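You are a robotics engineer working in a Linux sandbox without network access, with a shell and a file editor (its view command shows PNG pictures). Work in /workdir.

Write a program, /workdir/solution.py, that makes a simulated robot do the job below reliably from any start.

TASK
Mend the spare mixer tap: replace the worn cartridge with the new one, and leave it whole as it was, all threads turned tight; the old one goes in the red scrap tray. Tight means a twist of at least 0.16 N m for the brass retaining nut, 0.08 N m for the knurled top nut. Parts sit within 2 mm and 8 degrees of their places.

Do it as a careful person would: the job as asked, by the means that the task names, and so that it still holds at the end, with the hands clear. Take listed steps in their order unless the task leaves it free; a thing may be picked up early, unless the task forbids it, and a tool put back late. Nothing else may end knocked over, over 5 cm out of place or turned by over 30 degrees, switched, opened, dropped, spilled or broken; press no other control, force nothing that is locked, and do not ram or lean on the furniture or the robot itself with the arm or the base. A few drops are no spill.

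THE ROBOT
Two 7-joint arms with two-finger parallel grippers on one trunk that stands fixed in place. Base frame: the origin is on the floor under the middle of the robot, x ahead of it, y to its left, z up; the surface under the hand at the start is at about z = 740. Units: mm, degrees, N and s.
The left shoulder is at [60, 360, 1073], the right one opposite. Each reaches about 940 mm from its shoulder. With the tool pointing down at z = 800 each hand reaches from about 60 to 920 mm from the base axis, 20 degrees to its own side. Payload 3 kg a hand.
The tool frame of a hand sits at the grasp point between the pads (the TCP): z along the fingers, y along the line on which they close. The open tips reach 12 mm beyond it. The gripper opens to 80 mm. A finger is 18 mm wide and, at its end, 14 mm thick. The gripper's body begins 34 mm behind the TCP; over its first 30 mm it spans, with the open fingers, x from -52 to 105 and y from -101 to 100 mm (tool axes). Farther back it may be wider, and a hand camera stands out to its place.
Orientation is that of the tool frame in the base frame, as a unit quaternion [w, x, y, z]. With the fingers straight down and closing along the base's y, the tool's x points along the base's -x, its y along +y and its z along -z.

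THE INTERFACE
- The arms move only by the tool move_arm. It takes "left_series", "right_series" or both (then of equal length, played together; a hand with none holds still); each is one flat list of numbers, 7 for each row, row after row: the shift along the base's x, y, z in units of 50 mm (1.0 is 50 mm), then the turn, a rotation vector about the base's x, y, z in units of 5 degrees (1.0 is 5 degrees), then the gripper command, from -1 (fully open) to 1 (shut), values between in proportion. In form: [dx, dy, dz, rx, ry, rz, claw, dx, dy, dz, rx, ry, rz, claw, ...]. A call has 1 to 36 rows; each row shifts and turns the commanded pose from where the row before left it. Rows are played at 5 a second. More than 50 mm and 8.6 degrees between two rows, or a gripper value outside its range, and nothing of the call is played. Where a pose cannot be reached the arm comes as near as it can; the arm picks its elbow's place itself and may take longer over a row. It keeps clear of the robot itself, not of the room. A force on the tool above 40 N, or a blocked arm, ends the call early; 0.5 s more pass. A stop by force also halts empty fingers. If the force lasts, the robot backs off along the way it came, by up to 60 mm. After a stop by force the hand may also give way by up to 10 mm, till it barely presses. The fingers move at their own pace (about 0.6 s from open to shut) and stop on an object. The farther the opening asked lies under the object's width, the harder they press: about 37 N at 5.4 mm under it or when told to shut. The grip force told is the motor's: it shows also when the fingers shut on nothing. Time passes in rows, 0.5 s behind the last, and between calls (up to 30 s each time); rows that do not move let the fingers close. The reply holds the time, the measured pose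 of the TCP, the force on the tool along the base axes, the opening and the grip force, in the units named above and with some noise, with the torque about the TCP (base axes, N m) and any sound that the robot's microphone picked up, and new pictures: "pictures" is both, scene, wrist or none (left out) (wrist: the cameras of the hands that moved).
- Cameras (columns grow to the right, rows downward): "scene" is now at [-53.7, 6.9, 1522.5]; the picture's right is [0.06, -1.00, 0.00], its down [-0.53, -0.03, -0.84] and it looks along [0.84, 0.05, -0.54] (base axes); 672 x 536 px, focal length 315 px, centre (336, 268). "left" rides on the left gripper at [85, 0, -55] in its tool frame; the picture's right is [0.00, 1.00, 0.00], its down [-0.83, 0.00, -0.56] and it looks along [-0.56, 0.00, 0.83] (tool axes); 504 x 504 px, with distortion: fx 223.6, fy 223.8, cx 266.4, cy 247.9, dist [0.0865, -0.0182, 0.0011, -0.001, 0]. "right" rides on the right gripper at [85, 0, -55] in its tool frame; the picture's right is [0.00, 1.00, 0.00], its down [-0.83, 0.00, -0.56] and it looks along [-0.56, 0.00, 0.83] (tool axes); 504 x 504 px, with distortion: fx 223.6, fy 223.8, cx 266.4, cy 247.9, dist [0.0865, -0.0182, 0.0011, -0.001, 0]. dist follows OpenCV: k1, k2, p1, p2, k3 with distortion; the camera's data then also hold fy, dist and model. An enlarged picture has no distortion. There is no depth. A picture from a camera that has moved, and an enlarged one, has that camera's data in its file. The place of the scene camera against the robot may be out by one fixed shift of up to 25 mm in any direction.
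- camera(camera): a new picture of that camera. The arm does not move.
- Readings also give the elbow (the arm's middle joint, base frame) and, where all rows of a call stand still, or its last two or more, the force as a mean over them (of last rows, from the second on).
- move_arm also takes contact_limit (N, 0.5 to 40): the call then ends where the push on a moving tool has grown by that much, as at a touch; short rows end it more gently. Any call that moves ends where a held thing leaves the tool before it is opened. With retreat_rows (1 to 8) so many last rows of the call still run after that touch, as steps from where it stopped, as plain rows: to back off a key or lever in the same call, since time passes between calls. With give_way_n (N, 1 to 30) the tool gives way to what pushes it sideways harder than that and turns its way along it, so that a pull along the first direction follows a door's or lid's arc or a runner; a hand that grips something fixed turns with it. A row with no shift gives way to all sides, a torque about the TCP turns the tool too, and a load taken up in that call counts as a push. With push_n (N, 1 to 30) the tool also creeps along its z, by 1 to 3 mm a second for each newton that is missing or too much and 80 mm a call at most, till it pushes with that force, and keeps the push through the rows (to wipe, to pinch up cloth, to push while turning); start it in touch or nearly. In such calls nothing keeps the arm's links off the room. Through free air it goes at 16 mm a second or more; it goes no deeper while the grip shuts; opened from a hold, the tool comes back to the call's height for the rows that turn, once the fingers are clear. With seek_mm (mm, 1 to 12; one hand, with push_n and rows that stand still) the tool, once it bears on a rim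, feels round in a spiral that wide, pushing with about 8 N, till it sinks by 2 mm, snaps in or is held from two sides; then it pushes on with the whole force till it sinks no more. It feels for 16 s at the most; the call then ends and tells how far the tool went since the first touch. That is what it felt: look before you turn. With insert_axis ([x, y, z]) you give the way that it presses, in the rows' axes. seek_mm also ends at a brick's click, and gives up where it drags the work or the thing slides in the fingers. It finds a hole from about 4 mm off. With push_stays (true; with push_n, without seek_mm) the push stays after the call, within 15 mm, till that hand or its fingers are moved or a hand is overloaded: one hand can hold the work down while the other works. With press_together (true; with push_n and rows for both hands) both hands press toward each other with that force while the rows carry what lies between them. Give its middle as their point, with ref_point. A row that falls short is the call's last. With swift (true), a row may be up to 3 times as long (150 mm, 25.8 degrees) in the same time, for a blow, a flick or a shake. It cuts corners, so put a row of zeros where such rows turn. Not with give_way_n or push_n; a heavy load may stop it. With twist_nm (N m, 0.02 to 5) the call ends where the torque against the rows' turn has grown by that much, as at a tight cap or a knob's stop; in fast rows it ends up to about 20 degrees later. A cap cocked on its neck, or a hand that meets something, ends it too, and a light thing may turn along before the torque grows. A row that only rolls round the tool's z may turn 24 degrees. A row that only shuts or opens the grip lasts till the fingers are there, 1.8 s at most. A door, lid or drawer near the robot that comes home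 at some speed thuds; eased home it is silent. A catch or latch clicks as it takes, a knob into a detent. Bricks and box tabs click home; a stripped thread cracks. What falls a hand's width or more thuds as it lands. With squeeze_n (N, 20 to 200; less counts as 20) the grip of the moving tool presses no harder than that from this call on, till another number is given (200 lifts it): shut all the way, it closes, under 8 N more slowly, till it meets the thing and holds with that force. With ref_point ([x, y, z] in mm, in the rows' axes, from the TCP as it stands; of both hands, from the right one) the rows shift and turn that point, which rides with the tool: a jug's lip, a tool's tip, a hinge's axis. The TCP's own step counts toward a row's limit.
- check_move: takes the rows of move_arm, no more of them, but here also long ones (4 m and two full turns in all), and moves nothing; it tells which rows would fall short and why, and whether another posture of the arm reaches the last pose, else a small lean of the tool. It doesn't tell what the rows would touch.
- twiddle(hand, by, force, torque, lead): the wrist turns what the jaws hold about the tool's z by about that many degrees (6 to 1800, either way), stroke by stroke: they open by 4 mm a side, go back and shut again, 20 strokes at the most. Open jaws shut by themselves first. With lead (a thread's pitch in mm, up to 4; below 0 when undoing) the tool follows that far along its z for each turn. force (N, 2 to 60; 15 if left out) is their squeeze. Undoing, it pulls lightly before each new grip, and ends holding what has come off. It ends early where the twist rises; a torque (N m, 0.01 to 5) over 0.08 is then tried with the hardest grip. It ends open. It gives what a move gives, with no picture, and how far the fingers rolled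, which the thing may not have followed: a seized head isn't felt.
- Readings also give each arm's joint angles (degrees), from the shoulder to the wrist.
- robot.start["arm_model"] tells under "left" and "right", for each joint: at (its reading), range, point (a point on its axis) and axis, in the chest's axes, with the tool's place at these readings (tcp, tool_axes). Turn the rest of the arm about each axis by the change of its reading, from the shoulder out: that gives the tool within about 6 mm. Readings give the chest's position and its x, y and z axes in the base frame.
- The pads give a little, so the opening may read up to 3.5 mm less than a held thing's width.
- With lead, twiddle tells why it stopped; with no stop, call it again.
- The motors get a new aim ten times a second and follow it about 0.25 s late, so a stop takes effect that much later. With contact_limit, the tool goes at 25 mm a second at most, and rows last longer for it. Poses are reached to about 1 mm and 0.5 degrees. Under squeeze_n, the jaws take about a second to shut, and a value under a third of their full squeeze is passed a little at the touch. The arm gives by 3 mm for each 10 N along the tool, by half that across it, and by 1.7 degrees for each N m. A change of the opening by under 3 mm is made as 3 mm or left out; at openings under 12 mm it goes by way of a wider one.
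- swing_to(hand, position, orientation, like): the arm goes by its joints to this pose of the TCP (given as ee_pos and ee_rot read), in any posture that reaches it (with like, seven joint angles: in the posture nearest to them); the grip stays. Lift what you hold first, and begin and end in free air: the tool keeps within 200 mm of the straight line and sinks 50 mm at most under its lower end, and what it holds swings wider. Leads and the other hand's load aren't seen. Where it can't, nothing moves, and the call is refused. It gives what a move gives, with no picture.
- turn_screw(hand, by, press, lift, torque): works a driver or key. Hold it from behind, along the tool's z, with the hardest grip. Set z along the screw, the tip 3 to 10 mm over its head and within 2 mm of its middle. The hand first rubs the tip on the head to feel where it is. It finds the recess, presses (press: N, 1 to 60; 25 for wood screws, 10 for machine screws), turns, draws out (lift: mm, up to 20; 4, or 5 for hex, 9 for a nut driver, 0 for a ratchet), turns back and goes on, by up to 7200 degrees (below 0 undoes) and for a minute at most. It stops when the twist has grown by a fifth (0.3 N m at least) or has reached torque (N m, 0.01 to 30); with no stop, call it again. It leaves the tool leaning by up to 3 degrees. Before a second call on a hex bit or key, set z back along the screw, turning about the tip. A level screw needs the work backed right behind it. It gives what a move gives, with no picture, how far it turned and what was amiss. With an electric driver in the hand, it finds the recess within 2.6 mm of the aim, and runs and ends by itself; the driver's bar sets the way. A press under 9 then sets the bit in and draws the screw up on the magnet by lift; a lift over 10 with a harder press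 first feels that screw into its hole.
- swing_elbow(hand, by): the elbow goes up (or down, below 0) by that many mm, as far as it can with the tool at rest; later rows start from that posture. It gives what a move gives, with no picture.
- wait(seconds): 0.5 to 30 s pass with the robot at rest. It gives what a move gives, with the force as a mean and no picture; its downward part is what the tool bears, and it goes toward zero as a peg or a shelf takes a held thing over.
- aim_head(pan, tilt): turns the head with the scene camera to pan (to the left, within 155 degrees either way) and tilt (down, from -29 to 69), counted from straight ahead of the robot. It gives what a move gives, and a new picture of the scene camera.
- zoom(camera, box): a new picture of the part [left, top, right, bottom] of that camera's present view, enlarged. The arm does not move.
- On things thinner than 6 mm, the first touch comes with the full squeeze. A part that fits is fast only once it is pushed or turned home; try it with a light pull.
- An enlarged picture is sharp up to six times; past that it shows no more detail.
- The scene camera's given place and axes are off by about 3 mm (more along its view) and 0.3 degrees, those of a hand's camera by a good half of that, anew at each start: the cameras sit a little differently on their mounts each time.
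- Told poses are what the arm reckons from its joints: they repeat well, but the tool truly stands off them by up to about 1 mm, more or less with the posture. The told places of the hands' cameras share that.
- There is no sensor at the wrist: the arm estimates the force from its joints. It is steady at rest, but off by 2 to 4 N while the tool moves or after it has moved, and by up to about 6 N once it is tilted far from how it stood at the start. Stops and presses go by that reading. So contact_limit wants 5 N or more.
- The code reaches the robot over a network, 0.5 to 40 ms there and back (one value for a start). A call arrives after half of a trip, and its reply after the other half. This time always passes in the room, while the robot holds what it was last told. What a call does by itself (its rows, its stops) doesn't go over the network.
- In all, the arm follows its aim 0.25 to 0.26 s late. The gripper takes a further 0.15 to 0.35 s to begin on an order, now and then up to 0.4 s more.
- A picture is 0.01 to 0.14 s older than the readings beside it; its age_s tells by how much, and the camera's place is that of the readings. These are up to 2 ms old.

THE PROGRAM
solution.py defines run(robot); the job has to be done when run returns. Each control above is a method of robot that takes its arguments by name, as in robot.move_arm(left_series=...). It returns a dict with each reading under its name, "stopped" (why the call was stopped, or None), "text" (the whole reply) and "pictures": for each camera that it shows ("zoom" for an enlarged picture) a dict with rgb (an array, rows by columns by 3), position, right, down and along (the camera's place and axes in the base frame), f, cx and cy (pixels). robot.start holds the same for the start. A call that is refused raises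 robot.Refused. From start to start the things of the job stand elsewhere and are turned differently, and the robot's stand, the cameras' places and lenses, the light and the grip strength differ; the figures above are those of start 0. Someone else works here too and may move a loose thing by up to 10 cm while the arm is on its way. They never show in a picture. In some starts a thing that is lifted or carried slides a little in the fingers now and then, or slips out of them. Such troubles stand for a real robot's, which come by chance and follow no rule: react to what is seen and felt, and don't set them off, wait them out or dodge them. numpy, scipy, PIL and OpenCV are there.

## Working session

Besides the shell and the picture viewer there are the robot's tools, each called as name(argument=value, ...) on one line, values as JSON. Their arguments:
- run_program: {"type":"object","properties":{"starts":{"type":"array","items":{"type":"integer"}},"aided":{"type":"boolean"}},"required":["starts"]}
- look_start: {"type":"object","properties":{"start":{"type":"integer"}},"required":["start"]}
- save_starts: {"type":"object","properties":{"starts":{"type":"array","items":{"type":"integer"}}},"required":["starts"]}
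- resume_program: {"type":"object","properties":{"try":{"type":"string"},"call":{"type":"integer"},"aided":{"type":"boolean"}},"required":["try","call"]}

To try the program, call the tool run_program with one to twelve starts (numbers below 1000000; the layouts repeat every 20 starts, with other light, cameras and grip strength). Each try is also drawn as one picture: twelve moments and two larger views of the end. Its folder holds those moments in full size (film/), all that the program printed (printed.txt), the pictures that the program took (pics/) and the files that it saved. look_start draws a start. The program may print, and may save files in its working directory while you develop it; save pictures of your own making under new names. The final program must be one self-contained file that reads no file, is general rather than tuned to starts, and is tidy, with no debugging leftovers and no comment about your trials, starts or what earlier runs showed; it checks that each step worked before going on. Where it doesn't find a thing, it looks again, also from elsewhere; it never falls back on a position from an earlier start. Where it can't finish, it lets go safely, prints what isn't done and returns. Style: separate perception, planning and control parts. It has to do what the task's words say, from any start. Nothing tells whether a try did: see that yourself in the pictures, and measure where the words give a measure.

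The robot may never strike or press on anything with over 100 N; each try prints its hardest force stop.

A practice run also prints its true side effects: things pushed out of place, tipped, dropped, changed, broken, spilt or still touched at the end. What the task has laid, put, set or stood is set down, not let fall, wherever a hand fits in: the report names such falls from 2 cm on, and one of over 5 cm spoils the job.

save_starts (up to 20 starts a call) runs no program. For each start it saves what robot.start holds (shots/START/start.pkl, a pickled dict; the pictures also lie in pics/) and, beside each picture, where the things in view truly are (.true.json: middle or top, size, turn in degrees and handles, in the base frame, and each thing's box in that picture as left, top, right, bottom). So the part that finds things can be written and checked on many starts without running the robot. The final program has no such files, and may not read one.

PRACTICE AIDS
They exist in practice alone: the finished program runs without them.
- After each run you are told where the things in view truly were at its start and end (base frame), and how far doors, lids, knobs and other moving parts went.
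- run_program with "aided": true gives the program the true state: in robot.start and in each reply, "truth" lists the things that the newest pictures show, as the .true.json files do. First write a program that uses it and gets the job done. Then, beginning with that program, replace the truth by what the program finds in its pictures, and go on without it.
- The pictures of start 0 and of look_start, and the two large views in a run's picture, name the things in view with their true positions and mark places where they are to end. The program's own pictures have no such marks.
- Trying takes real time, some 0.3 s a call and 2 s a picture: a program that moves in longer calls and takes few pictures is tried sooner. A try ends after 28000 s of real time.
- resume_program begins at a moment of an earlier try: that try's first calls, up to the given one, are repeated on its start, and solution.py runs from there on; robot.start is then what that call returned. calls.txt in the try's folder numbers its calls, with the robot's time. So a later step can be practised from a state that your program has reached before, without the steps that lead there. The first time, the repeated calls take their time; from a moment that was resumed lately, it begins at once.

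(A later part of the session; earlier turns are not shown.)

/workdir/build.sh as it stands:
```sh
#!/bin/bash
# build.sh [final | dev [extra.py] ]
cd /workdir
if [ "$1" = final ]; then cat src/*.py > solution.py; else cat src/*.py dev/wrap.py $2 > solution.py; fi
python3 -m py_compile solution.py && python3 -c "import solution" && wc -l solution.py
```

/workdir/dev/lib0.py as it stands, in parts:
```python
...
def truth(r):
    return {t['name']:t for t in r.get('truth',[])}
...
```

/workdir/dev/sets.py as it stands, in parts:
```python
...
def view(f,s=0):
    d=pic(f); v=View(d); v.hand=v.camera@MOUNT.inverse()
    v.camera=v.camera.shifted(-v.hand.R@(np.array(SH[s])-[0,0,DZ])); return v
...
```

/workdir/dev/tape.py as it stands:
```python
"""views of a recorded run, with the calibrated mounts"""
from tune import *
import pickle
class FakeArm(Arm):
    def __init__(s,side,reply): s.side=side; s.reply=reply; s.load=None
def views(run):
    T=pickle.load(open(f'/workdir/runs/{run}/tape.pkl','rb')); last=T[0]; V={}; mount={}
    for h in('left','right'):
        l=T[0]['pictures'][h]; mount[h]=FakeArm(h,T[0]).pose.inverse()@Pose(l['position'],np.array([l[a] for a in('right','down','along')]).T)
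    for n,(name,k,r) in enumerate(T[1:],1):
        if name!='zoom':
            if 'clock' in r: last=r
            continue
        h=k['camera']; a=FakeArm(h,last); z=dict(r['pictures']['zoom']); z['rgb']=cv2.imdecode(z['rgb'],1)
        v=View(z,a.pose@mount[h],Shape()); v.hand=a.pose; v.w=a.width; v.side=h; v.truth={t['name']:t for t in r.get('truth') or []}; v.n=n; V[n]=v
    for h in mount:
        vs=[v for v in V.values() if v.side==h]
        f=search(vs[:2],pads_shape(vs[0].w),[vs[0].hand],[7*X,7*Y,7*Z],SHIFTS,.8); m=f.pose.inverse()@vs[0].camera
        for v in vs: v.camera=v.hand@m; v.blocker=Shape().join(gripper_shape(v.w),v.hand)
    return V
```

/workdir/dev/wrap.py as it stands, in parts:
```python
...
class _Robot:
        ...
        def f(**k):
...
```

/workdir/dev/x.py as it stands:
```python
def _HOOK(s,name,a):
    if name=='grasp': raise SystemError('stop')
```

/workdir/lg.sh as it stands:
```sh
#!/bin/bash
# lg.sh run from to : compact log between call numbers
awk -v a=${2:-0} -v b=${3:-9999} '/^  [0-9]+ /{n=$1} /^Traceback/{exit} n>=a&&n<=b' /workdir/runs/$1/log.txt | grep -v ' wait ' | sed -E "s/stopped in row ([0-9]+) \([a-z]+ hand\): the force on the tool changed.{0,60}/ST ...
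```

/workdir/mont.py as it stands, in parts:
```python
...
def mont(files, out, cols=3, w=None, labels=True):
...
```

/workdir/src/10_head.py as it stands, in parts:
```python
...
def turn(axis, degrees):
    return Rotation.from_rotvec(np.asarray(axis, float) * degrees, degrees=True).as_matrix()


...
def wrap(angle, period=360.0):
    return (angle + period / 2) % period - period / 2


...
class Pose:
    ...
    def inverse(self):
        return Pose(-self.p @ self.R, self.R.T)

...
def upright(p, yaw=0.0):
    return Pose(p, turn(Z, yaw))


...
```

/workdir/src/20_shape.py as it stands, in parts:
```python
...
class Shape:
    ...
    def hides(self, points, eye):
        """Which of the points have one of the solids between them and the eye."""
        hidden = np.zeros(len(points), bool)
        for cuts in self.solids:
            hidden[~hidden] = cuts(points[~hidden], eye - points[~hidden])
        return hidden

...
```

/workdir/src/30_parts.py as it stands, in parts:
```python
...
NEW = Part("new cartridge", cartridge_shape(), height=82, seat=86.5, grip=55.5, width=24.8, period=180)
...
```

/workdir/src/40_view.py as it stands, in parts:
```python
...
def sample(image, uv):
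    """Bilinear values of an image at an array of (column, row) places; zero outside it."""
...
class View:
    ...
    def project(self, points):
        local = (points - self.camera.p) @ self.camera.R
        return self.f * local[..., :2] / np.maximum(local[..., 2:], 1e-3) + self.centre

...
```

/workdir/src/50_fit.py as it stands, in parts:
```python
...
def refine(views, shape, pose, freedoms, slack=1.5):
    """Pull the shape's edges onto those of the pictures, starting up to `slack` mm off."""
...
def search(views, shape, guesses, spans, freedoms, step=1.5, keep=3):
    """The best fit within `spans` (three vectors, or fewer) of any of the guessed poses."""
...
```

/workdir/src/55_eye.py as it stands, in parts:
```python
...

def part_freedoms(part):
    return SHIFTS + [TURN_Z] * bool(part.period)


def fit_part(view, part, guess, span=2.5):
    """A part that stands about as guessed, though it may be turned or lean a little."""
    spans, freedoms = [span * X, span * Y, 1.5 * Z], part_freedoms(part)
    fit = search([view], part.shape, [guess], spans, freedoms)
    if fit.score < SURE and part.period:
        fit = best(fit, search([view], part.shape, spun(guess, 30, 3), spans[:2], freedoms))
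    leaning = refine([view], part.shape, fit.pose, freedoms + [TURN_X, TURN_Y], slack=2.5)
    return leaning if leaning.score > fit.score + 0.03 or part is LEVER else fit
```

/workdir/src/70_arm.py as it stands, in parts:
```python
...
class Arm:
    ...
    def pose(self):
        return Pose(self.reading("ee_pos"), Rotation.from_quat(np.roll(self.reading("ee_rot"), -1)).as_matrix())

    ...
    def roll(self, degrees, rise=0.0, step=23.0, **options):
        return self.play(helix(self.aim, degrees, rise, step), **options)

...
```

View /workdir/tmp/m.png

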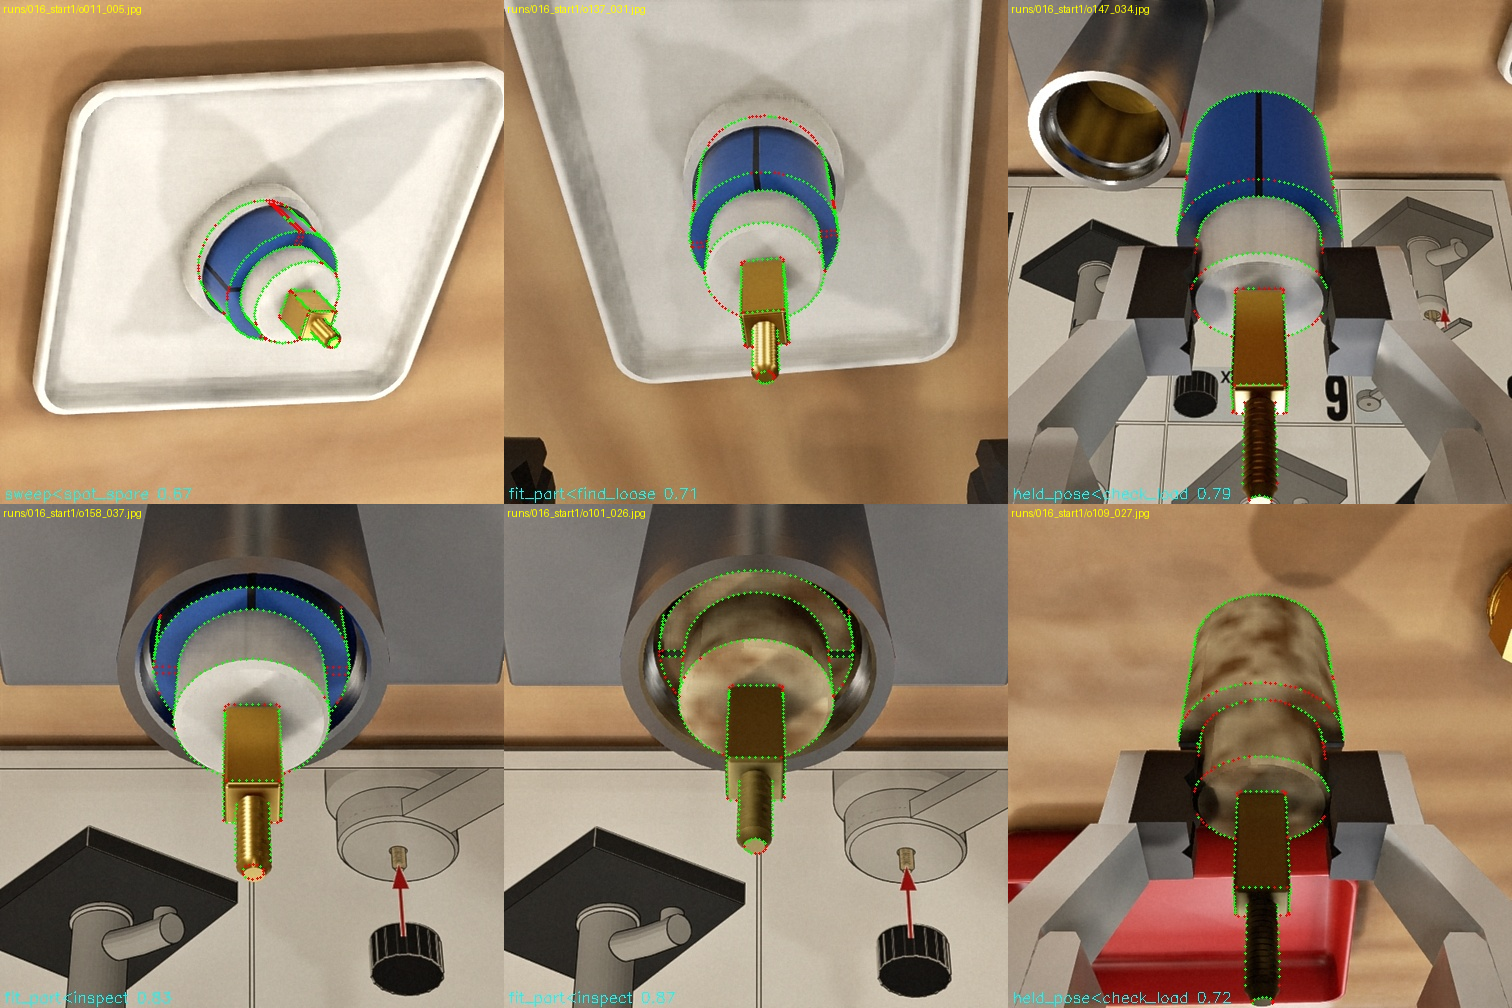

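```bash
cd /workdir && python3 - <<'E'
import re
p='src/55_eye.py'; s=open(p).read()
s=s.replace('''def part_freedoms(part):''','''def turned_to_marks(view, pose):
    """A cartridge's pose, spun so that its two dark marks lie where the picture shows them."""
    mark = np.array([(0, 17.5, z) for z in range(14, 36)] + [(0, r, 36) for r in np.linspace(13.7, 16.8, 8)])
    points = np.array([mark @ turn(Z, a).T for a in range(360)]).reshape(-1, 3)
    hidden = NEW.shape.hides(points, pose.inverse()(view.camera.p)) | view.blocker.hides(pose(points), view.camera.p)
    light = np.log(sample(view.rgb, view.project(pose(points))).sum(1) + 30.0)
    light = np.where(hidden, np.nan, light).reshape(360, -1)
    darkness = np.nansum(np.clip(np.minimum(np.roll(light, 5, 0), np.roll(light, -5, 0)) - light - 0.1, 0, 1), axis=1)
    darkness = sum(np.roll(darkness, shift) for shift in (-1, 0, 1, 179, 180, 181))
    return pose @ upright(0 * Z, wrap(darkness.argmax(), 180))


def part_freedoms(part):''')
s=s.replace('''    leaning = refine(''','''    if part is NEW:
        fit = refine([view], part.shape, turned_to_marks(view, fit.pose), freedoms)
    leaning = refine(''')
open(p,'w').write(s)
E
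cat > dev/n1.py <<'E'
from tape import *
V=views('016_start1')
for n,p in ((11,upright([704.56,432.03,739.35],87.2)),(137,upright([702.6,431.85,739.7],92.5)),(147,upright([713.97,225.43,882.9],7.3)),(158,upright([734.62,178.1,824.94],6.1)),(101,upright([734,178.3,821.4],6.1))):
    q=turned_to_marks(V[n],p); f=fit_part(V[n],NEW,p); print(n,q.yaw,f.pose.p,f.pose.yaw,f.score,[ (k,t.get('turn')) for k,t in V[n].truth.items() if 'cartr' in k])
for r in ('015_start2','015_start3','015_start4','015_start8','016_start0'):
    V=views(r)
    import re
    for l in open(f'/workdir/runs/{r}/log.txt'):
        m=re.search(r'#(\d+) sweep<spot_spare score (\S+) \[(.*)\] yaw (\S+)',l)
        if m:
            n=int(m[1]); p=upright([float(x) for x in m[3].split()],float(m[4])); q=turned_to_marks(V[n],p); print(r,p.yaw,q.yaw,[t for k,t in V[n].truth.items() if 'cartr' in k])
E
python3 dev/n1.py; sed -n 130,138p runs/016_start1/calls.txt | cut -c1-150
```

```text
11 2.199999999999997 [704.49 432.44 739.66] 2.966218984436225 0.7224203944206238 [('new cartridge', None)]
137 2.500000000000006 [702.6  431.86 739.68] 2.813140144068339 0.725886344909668 [('new cartridge', None)]
147 96.3 [713.98 225.41 882.89] -82.88376666879863 0.817775547504425 [('new cartridge', None)]
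158 -83.89999999999999 [733.87 177.87 824.56] -83.60342164277942 0.7149316072463989 [('new cartridge', None)]
101 6.1000000000000005 [734.2  178.27 820.78] 6.706565915055532 0.746635913848877 [('new cartridge', None), ('worn cartridge', None)]
015_start2 11.3 8.3 [{'name': 'new cartridge', 'centre': [824.0, 402.0, 795.0], 'size': [35.0, 35.0, 82.0], 'yaw': -81.0, 'tilt': 0, 'foot_top_z': [754.0, 836.0]}]
015_start3 0.6000000000000001 -0.3999999999999998 [{'name': 'new cartridge', 'centre': [747.0, 453.0, 782.0], 'size': [35.0, 35.0, 82.0], 'yaw': -90.0, 'tilt': 0, 'foot_top_z': [741.0, 823.0]}]
015_start4 -1.4000000000000001 -3.3999999999999995 [{'name': 'new cartridge', 'centre': [844.0, 381.0, 776.0], 'size': [35.0, 35.0, 82.0], 'yaw': -92.0, 'tilt': 0, 'foot_top_z': [735.0, 817.0]}]
015_start8 1.5999999999999999 2.5999999999999996 [{'name': 'new cartridge', 'centre': [711.0, 342.0, 791.0], 'size': [35.0, 35.0, 82.0], 'yaw': -88.0, 'tilt': 0, 'foot_top_z': [750.0, 832.0]}]
016_start0 -2.6 -4.6000000000000005 [{'name': 'new cartridge', 'centre': [839.0, 378.0, 785.0], 'size': [35.0, 35.0, 82.0], 'yaw': -93.0, 'tilt': 0, 'foot_top_z': [744.0, 826.0]}]
130 226.6 s move_arm
131 228.8 s move_arm
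132 229.8 s move_arm
133 230.7 s move_arm
134 233.4 s move_arm
135 236.8 s move_arm
136 237.8 s wait
137 237.8 s zoom
138 238.7 s move_arm
```

```bash
cd /workdir && echo "_REPLAY=('016_start1',134)" > dev/x.py && ./build.sh dev dev/x.py
```

```text
1163 solution.py
```

resume_program(try="016_start1", call=134, aided=true)

```text
start 1: the program ran to its end; ended at 505 s after 145 calls; force stops 0; side effects: none; picture: runs/017_start1/film.png
truly, at the start (base frame, mm): spare mixer tap middle [723.0, 177.0, 799.0], turned -83.0 degrees; new cartridge middle [703.0, 431.0, 781.0], turned -87.0 degrees; tap lever middle [702.0, 174.0, 892.0], turned -83.0 degrees; dome cover middle [734.0, 178.0, 872.0], turned -83.0 degrees; knurled top nut middle [734.0, 178.0, 902.0], turned -83.0 degrees; red scrap tray top [751.0, -114.0, 739.0], turned -81.0 degrees; scrap tray middle [751.0, -114.0, 747.0], turned -81.0 degrees; spares tray middle [703.0, 431.0, 744.0], turned -87.0 degrees
truly, at the end (base frame, mm): spare mixer tap middle [723.0, 176.0, 799.0], turned -83.0 degrees; new cartridge middle [734.0, 178.0, 862.0], turned -85.0 degrees; tap lever middle [701.0, 175.0, 892.0], turned -86.0 degrees; dome cover middle [734.0, 178.0, 872.0], turned -83.0 degrees; knurled top nut middle [734.0, 178.0, 902.0], turned 64.0 degrees; worn cartridge middle [751.0, -114.0, 780.0], turned -83.0 degrees; red scrap tray top [751.0, -114.0, 739.0], turned -81.0 degrees; spares tray middle [703.0, 431.0, 744.0], turned -87.0 degrees
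```

```bash
cd /workdir; W=260 ./lg.sh 017_start1 143 | grep -v find_tap
```

```text
 143 l n10 t 259.7 [713. 226.3 937.7] yaw 6.3 tilt 0.0 q7 19.1 F [-0.5, 1.2, 0.4] Tz 0.06 w 24.9 g 33.5 
 #147 held_pose<check_load score 0.78 [714.38 225.74 882.86] yaw 8.0 tilt 1.1 
 = held new cartridge [-0.76 -0.04 55.24] [-0.12 -0.94 1.86]
 148 l n2 t 262.1 [733.7 178.4 937.6] yaw 4.9 tilt 0.8 q7 21.3 F [-1.2, 0.4, 0.2] Tz -0.05 w 24.9 g 32.6 
 150 l n20 cl: 12 t 267.6 [735.1 177.9 891.4] yaw 4.9 tilt 0.6 q7 21.5 F [0.3, -0.6, -3.9] Tz 0.1 w 24.9 g 32.6 [STOPF 20
 151 l n29 cl: 30 t 273.9 [734.8 177.6 876.4] yaw 4.5 tilt 0.8 q7 21.3 F [-6.6, 2.4, 19.7] Tz 0.14 w 24.9 g 33.6 
 152 l n1 t 275.9 [734.7 177.6 876.3] yaw 4.5 tilt 0.8 q7 21.3 F [-1.1, -0.2, 1.3] Tz 0.11 w 38.9 g 0.1 
 153 l n2 t 276.8 [733.7 178.1 940.7] yaw 4.5 tilt 0.8 q7 21.1 F [-0.5, -0.8, -1.2] Tz 0.03 w 38.9 g 0.1 
 154 l n1 t 277.5 [733.9 178. 941.1] yaw 4.5 tilt 0.8 q7 21.1 F [0.0, -0.6, -0.7] Tz -0.03 w 38.9 g 0.0 
 155 l n2 t 278.9 [718.9 176.8 940.5] yaw 6.4 tilt 0.2 q7 23.6 F [-0.8, -0.1, 1.0] Tz -0.02 w 65.9 g 0.0 
 #158 fit_part<inspect score 0.88 [734.5 178.02 821.73] yaw 5.8 tilt 0.0 
 = seat new cartridge [-0.32 -0.06 86.97] yaw -1.1 tilt 0.0
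> pick_up left brass nut
 159 l n10 t 283.7 [555.8 -8.9 783.4] yaw 7.0 tilt 0.5 q7 48.6 F [-0.8, -0.9, 0.8] Tz -0.04 w 65.9 g 0.1 
 #161 fit_part<find_loose score 0.86 [554.97 -8.81 735.3 ] yaw 7.2 tilt 0.0 
> grasp left brass nut 
 162 l n1 t 285.6 [555. -9. 771.7] yaw 7.0 tilt 0.5 q7 49.5 F [-1.1, -0.5, 0.7] Tz -0.06 w 65.9 g 0.1 
 164 l n5 cl: 10 t 288.9 [555.8 -8.4 755.1] yaw 7.5 tilt 0.5 q7 50.0 F [-2.0, 0.7, 0.8] Tz 0.03 w 65.9 g 0.2 
 165 l n1 squeeze_n: 200 t 290.7 [554.9 -9.1 755.4] yaw 7.5 tilt 0.5 q7 50.1 F [-0.6, -0.3, 1.3] Tz -0.11 w 37.5 g 32.8 
 166 l n10 cl: 15 t 293.2 [555.3 -8.6 776.6] yaw 7.5 tilt 0.5 q7 49.8 F [-1.4, -0.6, -2.2] Tz -0.07 w 37.5 g 33.0 
> put_on brass nut
 167 l n14 t 296.6 [714.6 225.9 938.7] yaw 7.0 tilt 0.2 q7 19.2 F [-0.7, -1.5, -1.4] Tz -0.02 w 37.5 g 32.9 
 #171 held_pose<check_load score 0.84 [714.48 225.96 918.8 ] yaw 6.9 tilt 0.3 
 = held brass nut [0.21 0.02 20.2 ] [-0.1 0.12 -0.17]
 172 l n2 t 299.1 [735.1 178.4 938.4] yaw 6.8 tilt 0.0 q7 22.8 F [-1.6, -0.4, -1.0] Tz 0.0 w 37.5 g 32.7 
 174 l n18 cl: 12 t 304.3 [734.9 177.9 886.5] yaw 6.8 tilt 0.0 q7 23.0 F [-0.5, -1.0, 0.5] Tz 0.06 w 37.5 g 32.7 
 175 l n14 cl: 6 t 306.2 [734.4 178.3 882.3] yaw 6.8 tilt 0.0 q7 23.0 F [-3.6, 0.0, 0.6] Tz 0.08 w 37.5 g 33.4 [STOPF 7
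 176 l n1 squeeze_n: 200 t 306.9 [734.4 178.3 882.3] yaw 6.8 tilt 0.0 q7 23.0 F [-6.8, 0.2, 3.3] Tz 0.09 w 37.5 g 33.1 
 177 l n10 twist_nm: 0.5 t 309.4 [733.4 178.6 881. ] yaw 146.6 tilt 0.0 q7 -179.4 F [-8.2, -0.4, 3.2] Tz 0.02 w 37.5 g 33.0 
 178 l n14 t 315.3 [735.3 178.8 881. ] yaw 26.6 tilt 0.1 q7 40.5 F [-1.6, 0.7, 0.1] Tz -0.13 w 37.5 g 33.3 
 179 l n11 twist_nm: 0.5 t 318.4 [732.7 179. 879.8] yaw 148.9 tilt 0.2 q7 -177.6 F [-13.5, 2.5, 2.0] Tz -0.09 w 37.5 g 33.5 
 180 l n13 t 323.4 [734.8 178.7 880.1] yaw 29.4 tilt 0.2 q7 42.8 F [-1.7, 2.2, 1.4] Tz 0.07 w 37.5 g 33.5 
 181 l n11 twist_nm: 0.5 t 326.1 [732.8 178.9 879. ] yaw 149.3 tilt 0.2 q7 -177.5 F [-8.3, 2.3, 1.5] Tz -0.05 w 37.5 g 33.2 
 182 l n13 t 331.5 [734.6 178.8 878.6] yaw 29.5 tilt 0.1 q7 42.8 F [-2.5, 2.3, 0.5] Tz -0.06 w 37.5 g 32.5 
 183 l n11 twist_nm: 0.5 t 334.2 [733.2 178.8 877.3] yaw 149.4 tilt 0.2 q7 -177.5 F [-9.4, 2.2, 1.8] Tz -0.03 w 37.5 g 32.6 
 184 l n13 t 339.0 [734.6 178.5 877.6] yaw 29.5 tilt 0.3 q7 42.7 F [-3.7, -0.5, 0.0] Tz 0.0 w 37.5 g 32.6 
 185 l n5 twist_nm: 0.5 t 340.5 [734.2 177.7 877.3] yaw -63.3 tilt 0.1 q7 -42.4 F [-5.6, 2.1, 0.5] Tz -0.08 w 37.5 g 33.4 
 186 l n20 twist_nm: 0.5 t 342.7 [733.8 178.6 877. ] yaw -115.8 tilt 0.4 q7 -90.6 F [-1.2, -0.5, -0.2] Tz -0.06 w 37.6 g 33.6 [STOPT 8
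 187 l n1 t 343.9 [733.9 177.4 876.9] yaw -115.9 tilt 0.4 q7 -90.6 F [-0.8, -0.3, -0.2] Tz -0.13 w 51.5 g 0.1 
 188 l n2 t 344.8 [733.5 178.6 938. ] yaw -115.8 tilt 0.3 q7 -91.8 F [-0.9, -1.1, 0.0] Tz -0.11 w 51.5 g 0.1 
 189 l n5 t 346.5 [733.7 177.7 939.3] yaw -1.1 tilt 0.6 q7 15.0 F [-1.1, -1.0, 0.6] Tz -0.03 w 51.5 g 0.0 
 190 l n2 t 347.8 [719.8 176.4 938.1] yaw 6.5 tilt 0.2 q7 23.1 F [0.4, -1.0, 0.3] Tz -0.05 w 65.5 g 0.0 
 #193 fit_part<inspect score 0.87 [734.07 178.44 857.6 ] yaw 4.7 tilt 0.0 
 = seat brass nut [-0.31 0.01 123.26] yaw -2.1 tilt 0.0
> pick_up left dome cover
 194 l n9 t 351.5 [522.4 259. 784.4] yaw 6.5 tilt 0.3 q7 19.9 F [-0.7, 0.2, 1.9] Tz -0.04 w 65.5 g 0.2 
 #196 fit_part<find_loose score 0.85 [523.87 259.08 734.59] yaw 6.7 tilt 0.0 
> grasp left dome cover 
 197 l n1 t 353.4 [524.1 258.9 772.4] yaw 6.9 tilt 0.1 q7 20.5 F [-0.7, -0.6, 0.5] Tz 0.04 w 65.5 g 0.1 
 199 l n7 cl: 10 t 356.4 [524.3 258.9 747.8] yaw 6.9 tilt 0.0 q7 20.6 F [-1.8, -1.4, 1.0] Tz 0.03 w 65.5 g 0.0 
 200 l n1 squeeze_n: 200 t 358.2 [524.3 258.9 747.9] yaw 6.9 tilt 0.1 q7 20.6 F [-1.7, -1.5, 1.1] Tz 0.03 w 48.0 g 32.7 
 201 l n10 cl: 15 t 360.8 [523.8 259.1 770.1] yaw 6.9 tilt 0.1 q7 20.5 F [-0.3, -0.3, -0.1] Tz -0.03 w 48.0 g 33.1 
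> put_on dome cover
 202 l n11 t 363.5 [713. 225.8 937.6] yaw 6.9 tilt 0.1 q7 19.2 F [-1.1, 1.6, 0.5] Tz -0.11 w 48.0 g 32.8 
 #206 held_pose<check_load score 0.85 [713.04 225.79 923.83] yaw 6.7 tilt 0.1 
 = held dome cover [0.38 0.04 13.47] [0.01 0.25 -0.14]
 207 l n2 t 366.0 [733.9 178.4 937.6] yaw 6.9 tilt 0.4 q7 23.2 F [-2.2, 0.2, 0.4] Tz 0.01 w 48.0 g 32.9 
 209 l n20 cl: 12 t 371.6 [734.4 178.3 879.9] yaw 6.9 tilt 0.4 q7 23.2 F [-1.4, 0.2, 0.1] Tz 0.0 w 47.9 g 33.0 
 210 l n18 cl: 30 t 375.7 [734.5 178.3 876. ] yaw 7.0 tilt 0.7 q7 23.3 F [-12.5, 2.7, 25.8] Tz 0.02 w 47.9 g 32.7 [heard: snap]
 211 l n1 t 377.7 [734.4 178.3 876. ] yaw 7.0 tilt 0.7 q7 23.4 F [-1.2, -0.4, 0.1] Tz -0.02 w 61.9 g 0.1 
 212 l n2 t 378.6 [734.6 178.1 937.7] yaw 7.0 tilt 0.2 q7 23.1 F [-1.7, -2.2, -0.3] Tz 0.01 w 61.9 g 0.0 
 213 l n2 t 379.8 [719.6 176.2 937.4] yaw 6.5 tilt 0.3 q7 23.2 F [-3.3, 1.0, 0.6] Tz -0.1 w 65.9 g 0.0 
 #216 fit_part<inspect score 0.79 [734.41 178.7 862.28] yaw 7.0 tilt 0.0 
 = seat dome cover [0.12 0.05 128.25] yaw 0.2 tilt 0.0
> pick_up left lever
 217 l n9 t 383.6 [536.2 139.9 780.7] yaw 6.5 tilt 0.2 q7 35.0 F [-1.5, -2.2, -0.1] Tz -0.01 w 65.9 g 0.1 
 #219 fit_part<find_loose score 0.93 [537.12 139.71 734.69] yaw 6.6 tilt 0.0 
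> grasp left lever 
 220 l n1 t 385.5 [537.2 139.1 768.7] yaw 6.5 tilt 0.3 q7 35.2 F [-1.2, 0.1, 0.8] Tz -0.08 w 65.9 g 0.0 
 222 l n6 cl: 10 t 388.3 [536.9 139.6 749. ] yaw 6.5 tilt 0.2 q7 35.5 F [-1.2, -1.3, 0.0] Tz -0.16 w 65.9 g 0.1 
 223 l n1 squeeze_n: 200 t 389.9 [536.8 139.7 748.9] yaw 6.5 tilt 0.2 q7 35.5 F [-1.2, -1.3, 0.0] Tz -0.16 w 41.4 g 33.4 
 224 l n10 cl: 15 t 392.5 [536.7 139.4 770.3] yaw 6.5 tilt 0.2 q7 35.2 F [0.2, -0.6, -1.7] Tz -0.01 w 41.4 g 33.3 
> put_on lever
 225 l n11 t 395.2 [713.9 226.5 938.3] yaw 6.5 tilt 0.2 q7 18.6 F [-1.3, -1.1, -0.6] Tz -0.13 w 41.4 g 33.3 
 #229 held_pose<check_load score 0.79 [713.76 226.21 924.26] yaw 6.2 tilt 0.2 
 = held lever [-0.17 0.06 14.14] [0.08 0.01 -0.32]
 230 l n2 t 397.7 [734. 179. 938.] yaw 6.5 tilt 0.2 q7 22.5 F [-2.3, -0.5, -0.9] Tz -0.02 w 41.4 g 32.3 
 232 l n14 cl: 12 t 402.0 [734.3 177.9 899.2] yaw 6.9 tilt 0.2 q7 22.7 F [-1.8, 1.0, -0.7] Tz -0.05 w 41.4 g 32.8 
 233 l n13 cl: 12 t 404.9 [734.6 178. 895.4] yaw 6.9 tilt 0.2 q7 22.7 F [-1.6, 0.8, 0.4] Tz -0.02 w 41.4 g 33.3 [STOPF 11
 234 l n1 t 405.8 [734.6 178. 895.4] yaw 6.9 tilt 0.2 q7 22.7 F [-1.5, 0.7, 0.2] Tz -0.02 w 55.4 g 0.0 
 235 l n1 t 406.5 [734.4 178. 937.7] yaw 6.9 tilt 0.2 q7 22.6 F [-2.1, 0.1, -0.7] Tz -0.05 w 55.4 g 0.1 
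 236 l n1 t 407.3 [734.5 177.9 937.8] yaw 6.9 tilt 0.2 q7 22.6 F [-1.9, -0.2, -0.1] Tz -0.02 w 55.4 g 0.1 
 237 l n2 t 408.6 [718.5 176.8 937.6] yaw 6.3 tilt 0.3 q7 22.6 F [0.7, -0.8, -0.2] Tz -0.06 w 66.4 g 0.1 
 #240 fit_part<inspect score 0.59 [734.69 177.84 882.75] yaw 6.0 tilt 0.0 
 #240 fit_part<inspect score 0.59 [734.69 177.84 882.75] yaw 6.0 tilt 0.0 
 #240 fit_part<inspect score 0.87 [735.27 178.03 881.97] yaw 6.6 tilt 5.0 
 = seat lever [1.01 -0.34 147.33] yaw 0.2 tilt 4.8
> pick_up left top nut
 241 l n10 t 412.9 [545.3 67.1 780.4] yaw 6.3 tilt 0.4 q7 41.7 F [-1.9, -0.1, 1.6] Tz -0.13 w 66.4 g 0.1 
 #243 fit_part<find_loose score 0.88 [547.66 66.36 733.72] yaw 6.6 tilt 0.0 
> grasp left top nut 
 244 l n1 t 414.8 [547.6 66.4 767.3] yaw 6.3 tilt 0.4 q7 41.8 F [-0.6, -1.3, 1.8] Tz 0.0 w 66.4 g 0.0 
 246 l n5 cl: 10 t 417.3 [547.2 66.1 747.7] yaw 6.3 tilt 0.3 q7 41.6 F [-1.4, -1.2, 0.6] Tz -0.02 w 66.4 g 0.1 
 247 l n1 squeeze_n: 200 t 418.9 [547.2 66.1 747.6] yaw 6.3 tilt 0.3 q7 41.6 F [-1.4, -1.2, 0.7] Tz -0.02 w 22.6 g 32.9 
 248 l n10 cl: 15 t 421.4 [547. 65.9 769.2] yaw 6.3 tilt 0.3 q7 41.3 F [-1.6, -0.3, -1.1] Tz -0.07 w 22.6 g 32.7 
> put_on top nut
 249 l n12 t 424.3 [713. 226.7 939.1] yaw 6.8 tilt 0.4 q7 18.4 F [-2.3, -0.8, -0.4] Tz -0.04 w 22.6 g 33.0 
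 #253 held_pose<check_load score 0.85 [714.38 226.38 924.61] yaw 7.1 tilt 0.9 
 = held top nut [-1.24 0.09 14.3 ] [0.22 -0.65 0.31]
 254 l n2 t 426.8 [732.4 178.7 938.9] yaw 6.7 tilt 0.8 q7 22.1 F [-0.9, -0.5, -0.8] Tz -0.02 w 22.6 g 32.5 
 256 l n8 cl: 12 t 430.0 [733. 178.3 917.5] yaw 6.7 tilt 0.8 q7 22.1 F [-1.6, -0.1, 1.7] Tz 0.03 w 22.6 g 33.9 
 257 l n12 cl: 6 t 432.4 [733.5 178.2 914.6] yaw 6.7 tilt 0.6 q7 22.1 F [-3.0, 0.5, 1.2] Tz -0.05 w 22.6 g 32.8 [STOPF 9
 258 l n1 squeeze_n: 20 t 433.6 [733.1 178.2 914.9] yaw 6.7 tilt 0.9 q7 22.0 F [-1.2, 0.9, 3.9] Tz 0.0 w 22.8 g 20.7 
 259 l n10 twist_nm: 0.5 t 436.1 [732.6 179. 913.5] yaw 148.0 tilt 0.8 q7 -180.7 F [0.6, -1.5, -1.3] Tz -0.01 w 22.8 g 20.7 
 260 l n14 t 441.1 [733.7 178. 913.4] yaw 28.0 tilt 0.9 q7 41.6 F [-1.6, -1.7, 1.0] Tz -0.03 w 22.4 g 19.3 
 261 l n11 twist_nm: 0.5 t 443.8 [734. 178.1 912.9] yaw 148.7 tilt 0.8 q7 -179.9 F [2.8, -0.5, -0.3] Tz -0.02 w 22.3 g 18.9 
 262 l n13 t 448.1 [734.1 178. 913.9] yaw 29.5 tilt 0.8 q7 42.7 F [-0.7, -0.2, 2.2] Tz -0.11 w 22.4 g 19.1 
 263 l n11 twist_nm: 0.5 t 450.9 [733.7 177.9 913.3] yaw 149.3 tilt 0.5 q7 -179.6 F [3.9, -1.4, 0.8] Tz 0.04 w 22.4 g 18.9 
 264 l n13 t 456.0 [733.2 177.6 913.4] yaw 29.5 tilt 1.1 q7 42.5 F [0.0, -2.0, -0.7] Tz 0.0 w 22.7 g 19.2 
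 265 l n11 twist_nm: 0.5 t 458.8 [734.1 177.7 912.9] yaw 149.9 tilt 0.7 q7 -179.0 F [1.8, -0.2, 0.4] Tz -0.02 w 22.7 g 19.6 
 266 l n13 t 463.3 [733.6 177.8 912.9] yaw 30.2 tilt 1.0 q7 43.1 F [-1.2, -2.0, 2.2] Tz 0.04 w 22.3 g 19.5 
 267 l n11 twist_nm: 0.5 t 466.1 [733.8 178.1 912.2] yaw 149.6 tilt 0.6 q7 -179.3 F [1.3, -1.1, 0.3] Tz 0.09 w 22.3 g 19.0 
 268 l n13 t 470.7 [733.6 177.8 913.2] yaw 30.1 tilt 0.7 q7 43.4 F [-2.1, -0.9, -0.7] Tz 0.01 w 22.4 g 19.1 
 269 l n10 twist_nm: 0.5 t 473.2 [734.2 177.9 912.5] yaw 176.6 tilt 0.5 q7 -154.5 F [3.2, -0.4, -0.6] Tz -0.09 w 22.4 g 19.3 
 270 l n13 t 478.4 [734. 178.2 913.3] yaw 56.9 tilt 0.9 q7 67.9 F [1.3, 0.0, 1.7] Tz -0.02 w 22.7 g 18.9 
 271 twid l n0 hand: left, by: 500, force: 15, torque: 0.14, lead: 0.8 t 495.4 [734.2 178.2 913.1] yaw -151.1 tilt 0.9 q7 -124.9 F [0.5, -0.9, -1.5] Tz -0.02 w 36.3 g 0.0 [fingers rolled: 234.0, strokes: 3, stopped: the twist at the wrist rose to the torque as
 272 l n1 t 496.5 [734.2 178.2 913.1] yaw -151.1 tilt 0.9 q7 -124.9 F [0.5, -0.9, -1.5] Tz -0.02 w 50.3 g 0.1 
 273 l n1 t 497.2 [734.3 178.8 937.8] yaw -151.2 tilt 1.0 q7 -125.4 F [-0.8, -1.5, -1.6] Tz 0.01 w 50.3 g 0.1 
 274 l n7 t 499.2 [734.1 178.1 938.9] yaw -3.3 tilt 0.8 q7 12.5 F [-0.2, -0.7, 1.4] Tz 0.01 w 50.3 g 0.0 
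 275 l n3 t 500.7 [718.6 176.7 938.1] yaw 6.9 tilt 0.3 q7 22.9 F [-1.2, -1.2, 0.5] Tz -0.02 w 66.3 g 0.0 
 #278 fit_part<inspect score 0.76 [734.44 178.25 894.76] yaw 7.0 tilt 0.0 
 = seat top nut [0.96 -0. 160.36] yaw 0.5 tilt 1.0
 279 l n9 t 504.6 [419.6 419.3 1049. ] yaw 0.2 tilt 0.0 q7 -4.6 F [-0.2, -1.4, -0.8] Tz -0.04 w 66.3 g 0.0 
```

View /workdir/runs/017_start1/film.png

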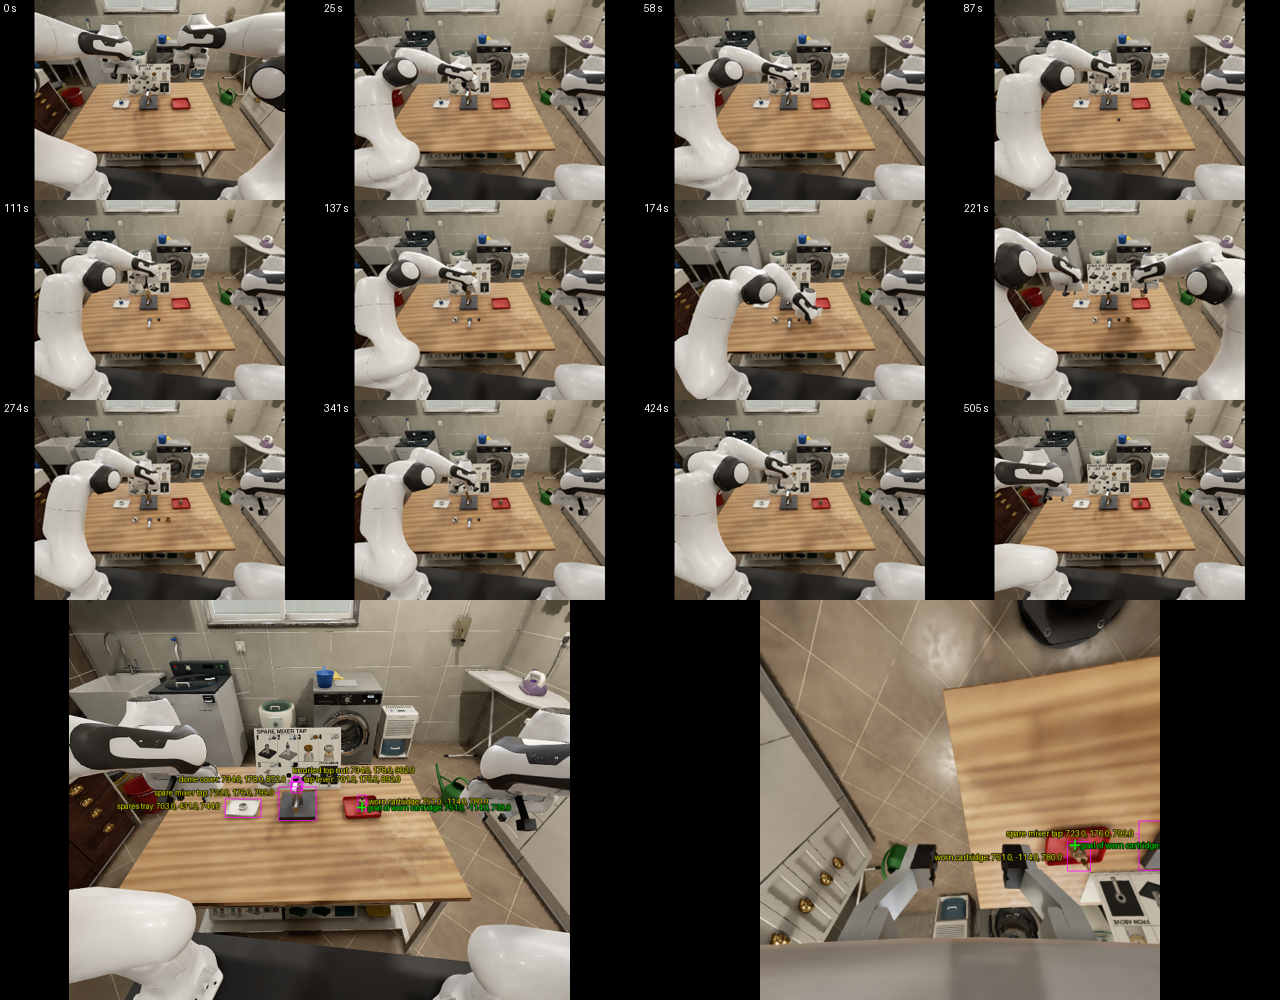

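```bash
cd /workdir && grep "= seat" runs/017_start1/log.txt runs/016_start0/log.txt; python3 - <<'E'
import pickle
T=pickle.load(open('runs/017_start1/tape.pkl','rb'))
print(T[271][2]['text']); print({k:v for k,v in T[271][2].items() if not k.startswith(('left','right','text','truth'))})
print(T[186][2]['text'][-400:]); print({k:v for k,v in T[210][2].items() if not k.startswith(('left','right','text','truth'))})
T=pickle.load(open('runs/016_start0/tape.pkl','rb'))
print(T[91][2]['text'][:330],T[91][2]['text'][-330:]);print({k:v for k,v in T[91][2].items() if not k.startswith(('left','right','text','truth'))})
E
W=150 ./lg.sh 017_start1 17 36
```

```text
runs/017_start1/log.txt:   = seat top nut [  0.11  -0.04 160.91] yaw -0.0 tilt 0.0
runs/017_start1/log.txt:   = seat lever [  0.19  -0.04 146.92] yaw -3.4 tilt 2.1
runs/017_start1/log.txt:   = seat dome cover [  0.02   0.06 128.48] yaw -0.0 tilt 0.0
runs/017_start1/log.txt:   = seat brass nut [ -0.28   0.03 123.31] yaw -0.2 tilt 0.0
runs/017_start1/log.txt:   = seat worn cartridge [-0.05 -0.12 86.25] yaw -0.0 tilt 0.0
runs/017_start1/log.txt:   = seat new cartridge [-0.32 -0.06 86.97] yaw -1.1 tilt 0.0
runs/017_start1/log.txt:   = seat brass nut [ -0.31   0.01 123.26] yaw -2.1 tilt 0.0
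runs/017_start1/log.txt:   = seat dome cover [  0.12   0.05 128.25] yaw 0.2 tilt 0.0
runs/017_start1/log.txt:   = seat lever [  1.01  -0.34 147.33] yaw 0.2 tilt 4.8
runs/017_start1/log.txt:   = seat top nut [  0.96  -0.   160.36] yaw 0.5 tilt 1.0
runs/016_start0/log.txt:   = seat top nut [  0.46  -0.04 160.61] yaw -0.0 tilt 0.0
runs/016_start0/log.txt:   = seat lever [  0.3    0.   147.03] yaw -1.3 tilt 3.9
runs/016_start0/log.txt:   = seat dome cover [  0.14  -0.03 128.3 ] yaw -0.0 tilt 0.0
runs/016_start0/log.txt:   = seat brass nut [ -0.22  -0.01 123.19] yaw 0.4 tilt 0.0
clock: 495.4
left_ee_pos: [734.2, 178.2, 913.1]
left_ee_rot: [0.002, 0.968, 0.249, -0.008]
left_ft_force: [0.5, -0.9, -1.5]
left_mean force: [0.43, -1.04, -1.45]
left_torque: [0.14, 0.09, -0.02]
left_width: 36.3
left_grip_force: 0.0
left_joint angles: [-7.4, 39.8, 27.9, 89.1, -20.1, 57.0, -124.9]
left_elbow: [321.2, 355.0, 1269.2]
right_ee_pos: [419.3, -420.1, 1050.0]
right_ee_rot: [-0.001, -0.002, 1.0, 0.002]
right_ft_force: [-0.3, 1.4, -0.6]
right_mean force: [-0.31, 1.4, -0.7]
right_torque: [-0.21, 0.02, -0.05]
right_width: 38.9
right_grip_force: 0.0
right_joint angles: [-3.5, -31.5, -5.8, 152.6, -3.4, 59.0, -6.9]
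right_elbow: [-35.9, -363.3, 1384.9]
chest position: [0.1, 0.1, 1072.9]
chest axes: [[1.0, 0.0, 0.0], [0.0, 1.0, 0.0], [0.0, 0.0, 1.0]]
head pan, tilt: [5.9, 41.8]
fingers rolled: 234.0
strokes: 3
stopped: the twist at the wrist rose to the torque asked for
{'stopped': 'the twist at the wrist rose to the torque asked for', 'clock': 495.4, 'chest position': [0.1, 0.1, 1072.9], 'chest axes': [[1.0, 0.0, 0.0], [0.0, 1.0, 0.0], [0.0, 0.0, 1.0]], 'head pan, tilt': [5.9, 41.8], 'fingers rolled': 234.0, 'strokes': 3, 'pictures': {}}
nt angles: [-3.5, -31.5, -5.8, 152.6, -3.4, 59.0, -6.9]
right_elbow: [-35.9, -363.3, 1384.9]
left joints allow a turn about the tool's z of: [130.0, -240.0]
chest position: [0.0, 0.1, 1072.9]
chest axes: [[1.0, 0.0, 0.0], [0.0, 1.0, -0.0001], [0.0, 0.0001, 1.0]]
head pan, tilt: [5.9, 41.8]
stopped in row 8 (left hand): the torque grew by the amount asked; the commanded pose is now the measured one
{'stopped': None, 'clock': 375.7, 'chest position': [-1.0, -0.0, 1073.1], 'chest axes': [[1.0, 0.0, 0.0009], [0.0, 1.0, 0.0001], [-0.0009, -0.0001, 1.0]], 'head pan, tilt': [5.9, 41.8], 'heard': 'snap', 'pictures': {}}
clock: 172.1
left_ee_pos: [729.5, 230.7, 939.2]
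left_ee_rot: [0.003, -0.161, 0.987, -0.001]
left_ft_force: [1.6, -0.8, 0.4]
left_torque: [0.11, 0.09, 0.34]
left_width: 0.0
left_grip_force: 28.2
left_joint angles: [14.2, 30.8, -3.8, 94.9, 2.3, 54.1, 28.1]
left_elbow: [287.1, 308.0, 1302.0]
right_ee_pos: [419.9, -420.4, 1049.9]
ri 0]
left joints allow a turn about the tool's z of: [260.0, -110.0]
chest position: [0.3, -0.1, 1073.0]
chest axes: [[1.0, 0.0001, -0.0002], [-0.0001, 1.0, 0.0001], [0.0002, -0.0001, 1.0]]
head pan, tilt: [3.6, 32.4]
heard: thud
stopped in row 5 (left hand): the held thing left the tool; the commanded pose is now the measured one
{'stopped': 'stopped in row 5 (left hand): the held thing left the tool; the commanded pose is now the measured one', 'clock': 172.1, 'chest position': [0.3, -0.1, 1073.0], 'chest axes': [[1.0, 0.0001, -0.0002], [-0.0001, 1.0, 0.0001], [0.0002, -0.0001, 1.0]], 'head pan, tilt': [3.6, 32.4], 'heard': 'thud', 'stopped in row 5 (left hand)': 'the held thing left the tool; the commanded pose is now the measured one', 'pictures': {}}
 18 l n1 t 15.5 [733.7 178.4 929.8] yaw 6.8 tilt 0.2 q7 24.1 F [-1.4, 0.7, 0.7] Tz -0.03 w 66.0 g 0.1 
 20 l n6 cl: 10 t 18.3 [734.1 178.6 908.9] yaw 6.2 tilt 0.2 q7 23.8 F [-1.2, -0.8, 1.1] Tz 0.01 w 66.0 g 0.1 
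 21 l n1 squeeze_n: 200 t 19.4 [734.1 178.4 909. ] yaw 6.2 tilt 0.2 q7 23.8 F [-0.2, -1.5, 0.8] Tz 0.01 w 22.6 g 32.3 
 22 l n4 twist_nm: 0.9 t 20.7 [733.9 178.5 909.2] yaw 89.5 tilt 0.2 q7 100.7 F [-1.0, 0.4, 1.0] Tz 0.0 w 22.6 g 33.1 
 23 l n16 t 25.5 [734.2 178.2 908.7] yaw 149.5 tilt 0.3 q7 -177.4 F [0.7, -2.0, -0.1] Tz -0.1 w 22.2 g 33.0 
 24 l n14 twist_nm: 0.9 t 28.9 [733.7 177.9 909.2] yaw 89.8 tilt 0.2 q7 100.7 F [-0.7, -3.7, -0.2] Tz -0.16 w 22.2 g 32.8 
 25 l n16 t 33.8 [733.5 178.4 908.8] yaw 149.6 tilt 0.1 q7 -176.8 F [-1.1, 0.3, 1.4] Tz 0.03 w 22.3 g 33.0 
 26 l n14 twist_nm: 0.9 t 37.2 [733.8 178.7 909.5] yaw 89.6 tilt 0.2 q7 100.3 F [-1.3, -0.9, 2.1] Tz 0.04 w 22.3 g 33.0 
 27 l n16 t 42.1 [734.4 178.1 909.1] yaw 149.5 tilt 0.2 q7 -177.1 F [-2.2, -0.8, 0.5] Tz 0.0 w 22.6 g 32.7 
 28 l n14 twist_nm: 0.9 t 45.4 [733.7 177.9 909.8] yaw 89.8 tilt 0.5 q7 101.2 F [0.3, -3.5, 2.4] Tz 0.02 w 22.6 g 32.8 
 29 l n16 t 50.4 [734. 178.2 909. ] yaw 149.6 tilt 0.3 q7 -176.9 F [-1.6, 0.2, 0.6] Tz -0.01 w 22.3 g 33.1 
 30 l n14 twist_nm: 0.9 t 53.7 [733.9 178.1 909.8] yaw 89.7 tilt 0.5 q7 100.6 F [-0.2, -2.8, 2.8] Tz -0.02 w 22.3 g 32.8 
 31 l n13 t 58.2 [734.2 178.5 908.8] yaw -150.5 tilt 0.2 q7 -121.8 F [-0.1, -1.8, 0.7] Tz 0.04 w 22.6 g 32.4 
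 32 l n9 twist_nm: 0.9 t 60.6 [733.7 178.6 910.3] yaw 51.4 tilt 0.4 q7 65.3 F [-0.6, -1.3, 0.0] Tz -0.02 w 22.6 g 32.8 
 33 l n10 cl: 10 t 63.1 [734.1 178.7 935.1] yaw 51.1 tilt 0.5 q7 65.1 F [-2.0, -0.1, 0.2] Tz -0.09 w 22.6 g 32.7 
> set_down left 
 34 l n12 t 66.5 [545.9 67.1 773.5] yaw 6.3 tilt 0.3 q7 42.5 F [-3.0, -0.5, 0.1] Tz -0.08 w 22.6 g 33.4 
 #36 held_pose<check_load score 0.86 [547.49 67.35 761.72] yaw 6.6 tilt 0.7 
 = held top nut [-1.78 -0.03 11.68] [-0.11 -0.55 0.31]
```

```bash
cd /workdir && cat > dev/n2.py <<'E'
from tape import *
V=views('017_start1')
mont([V[17].rgb,V[278].rgb,V[16].rgb,V[277].rgb],'/workdir/tmp/m.png',2,640)
E
python3 dev/n2.py
```

```text
(no output)
```

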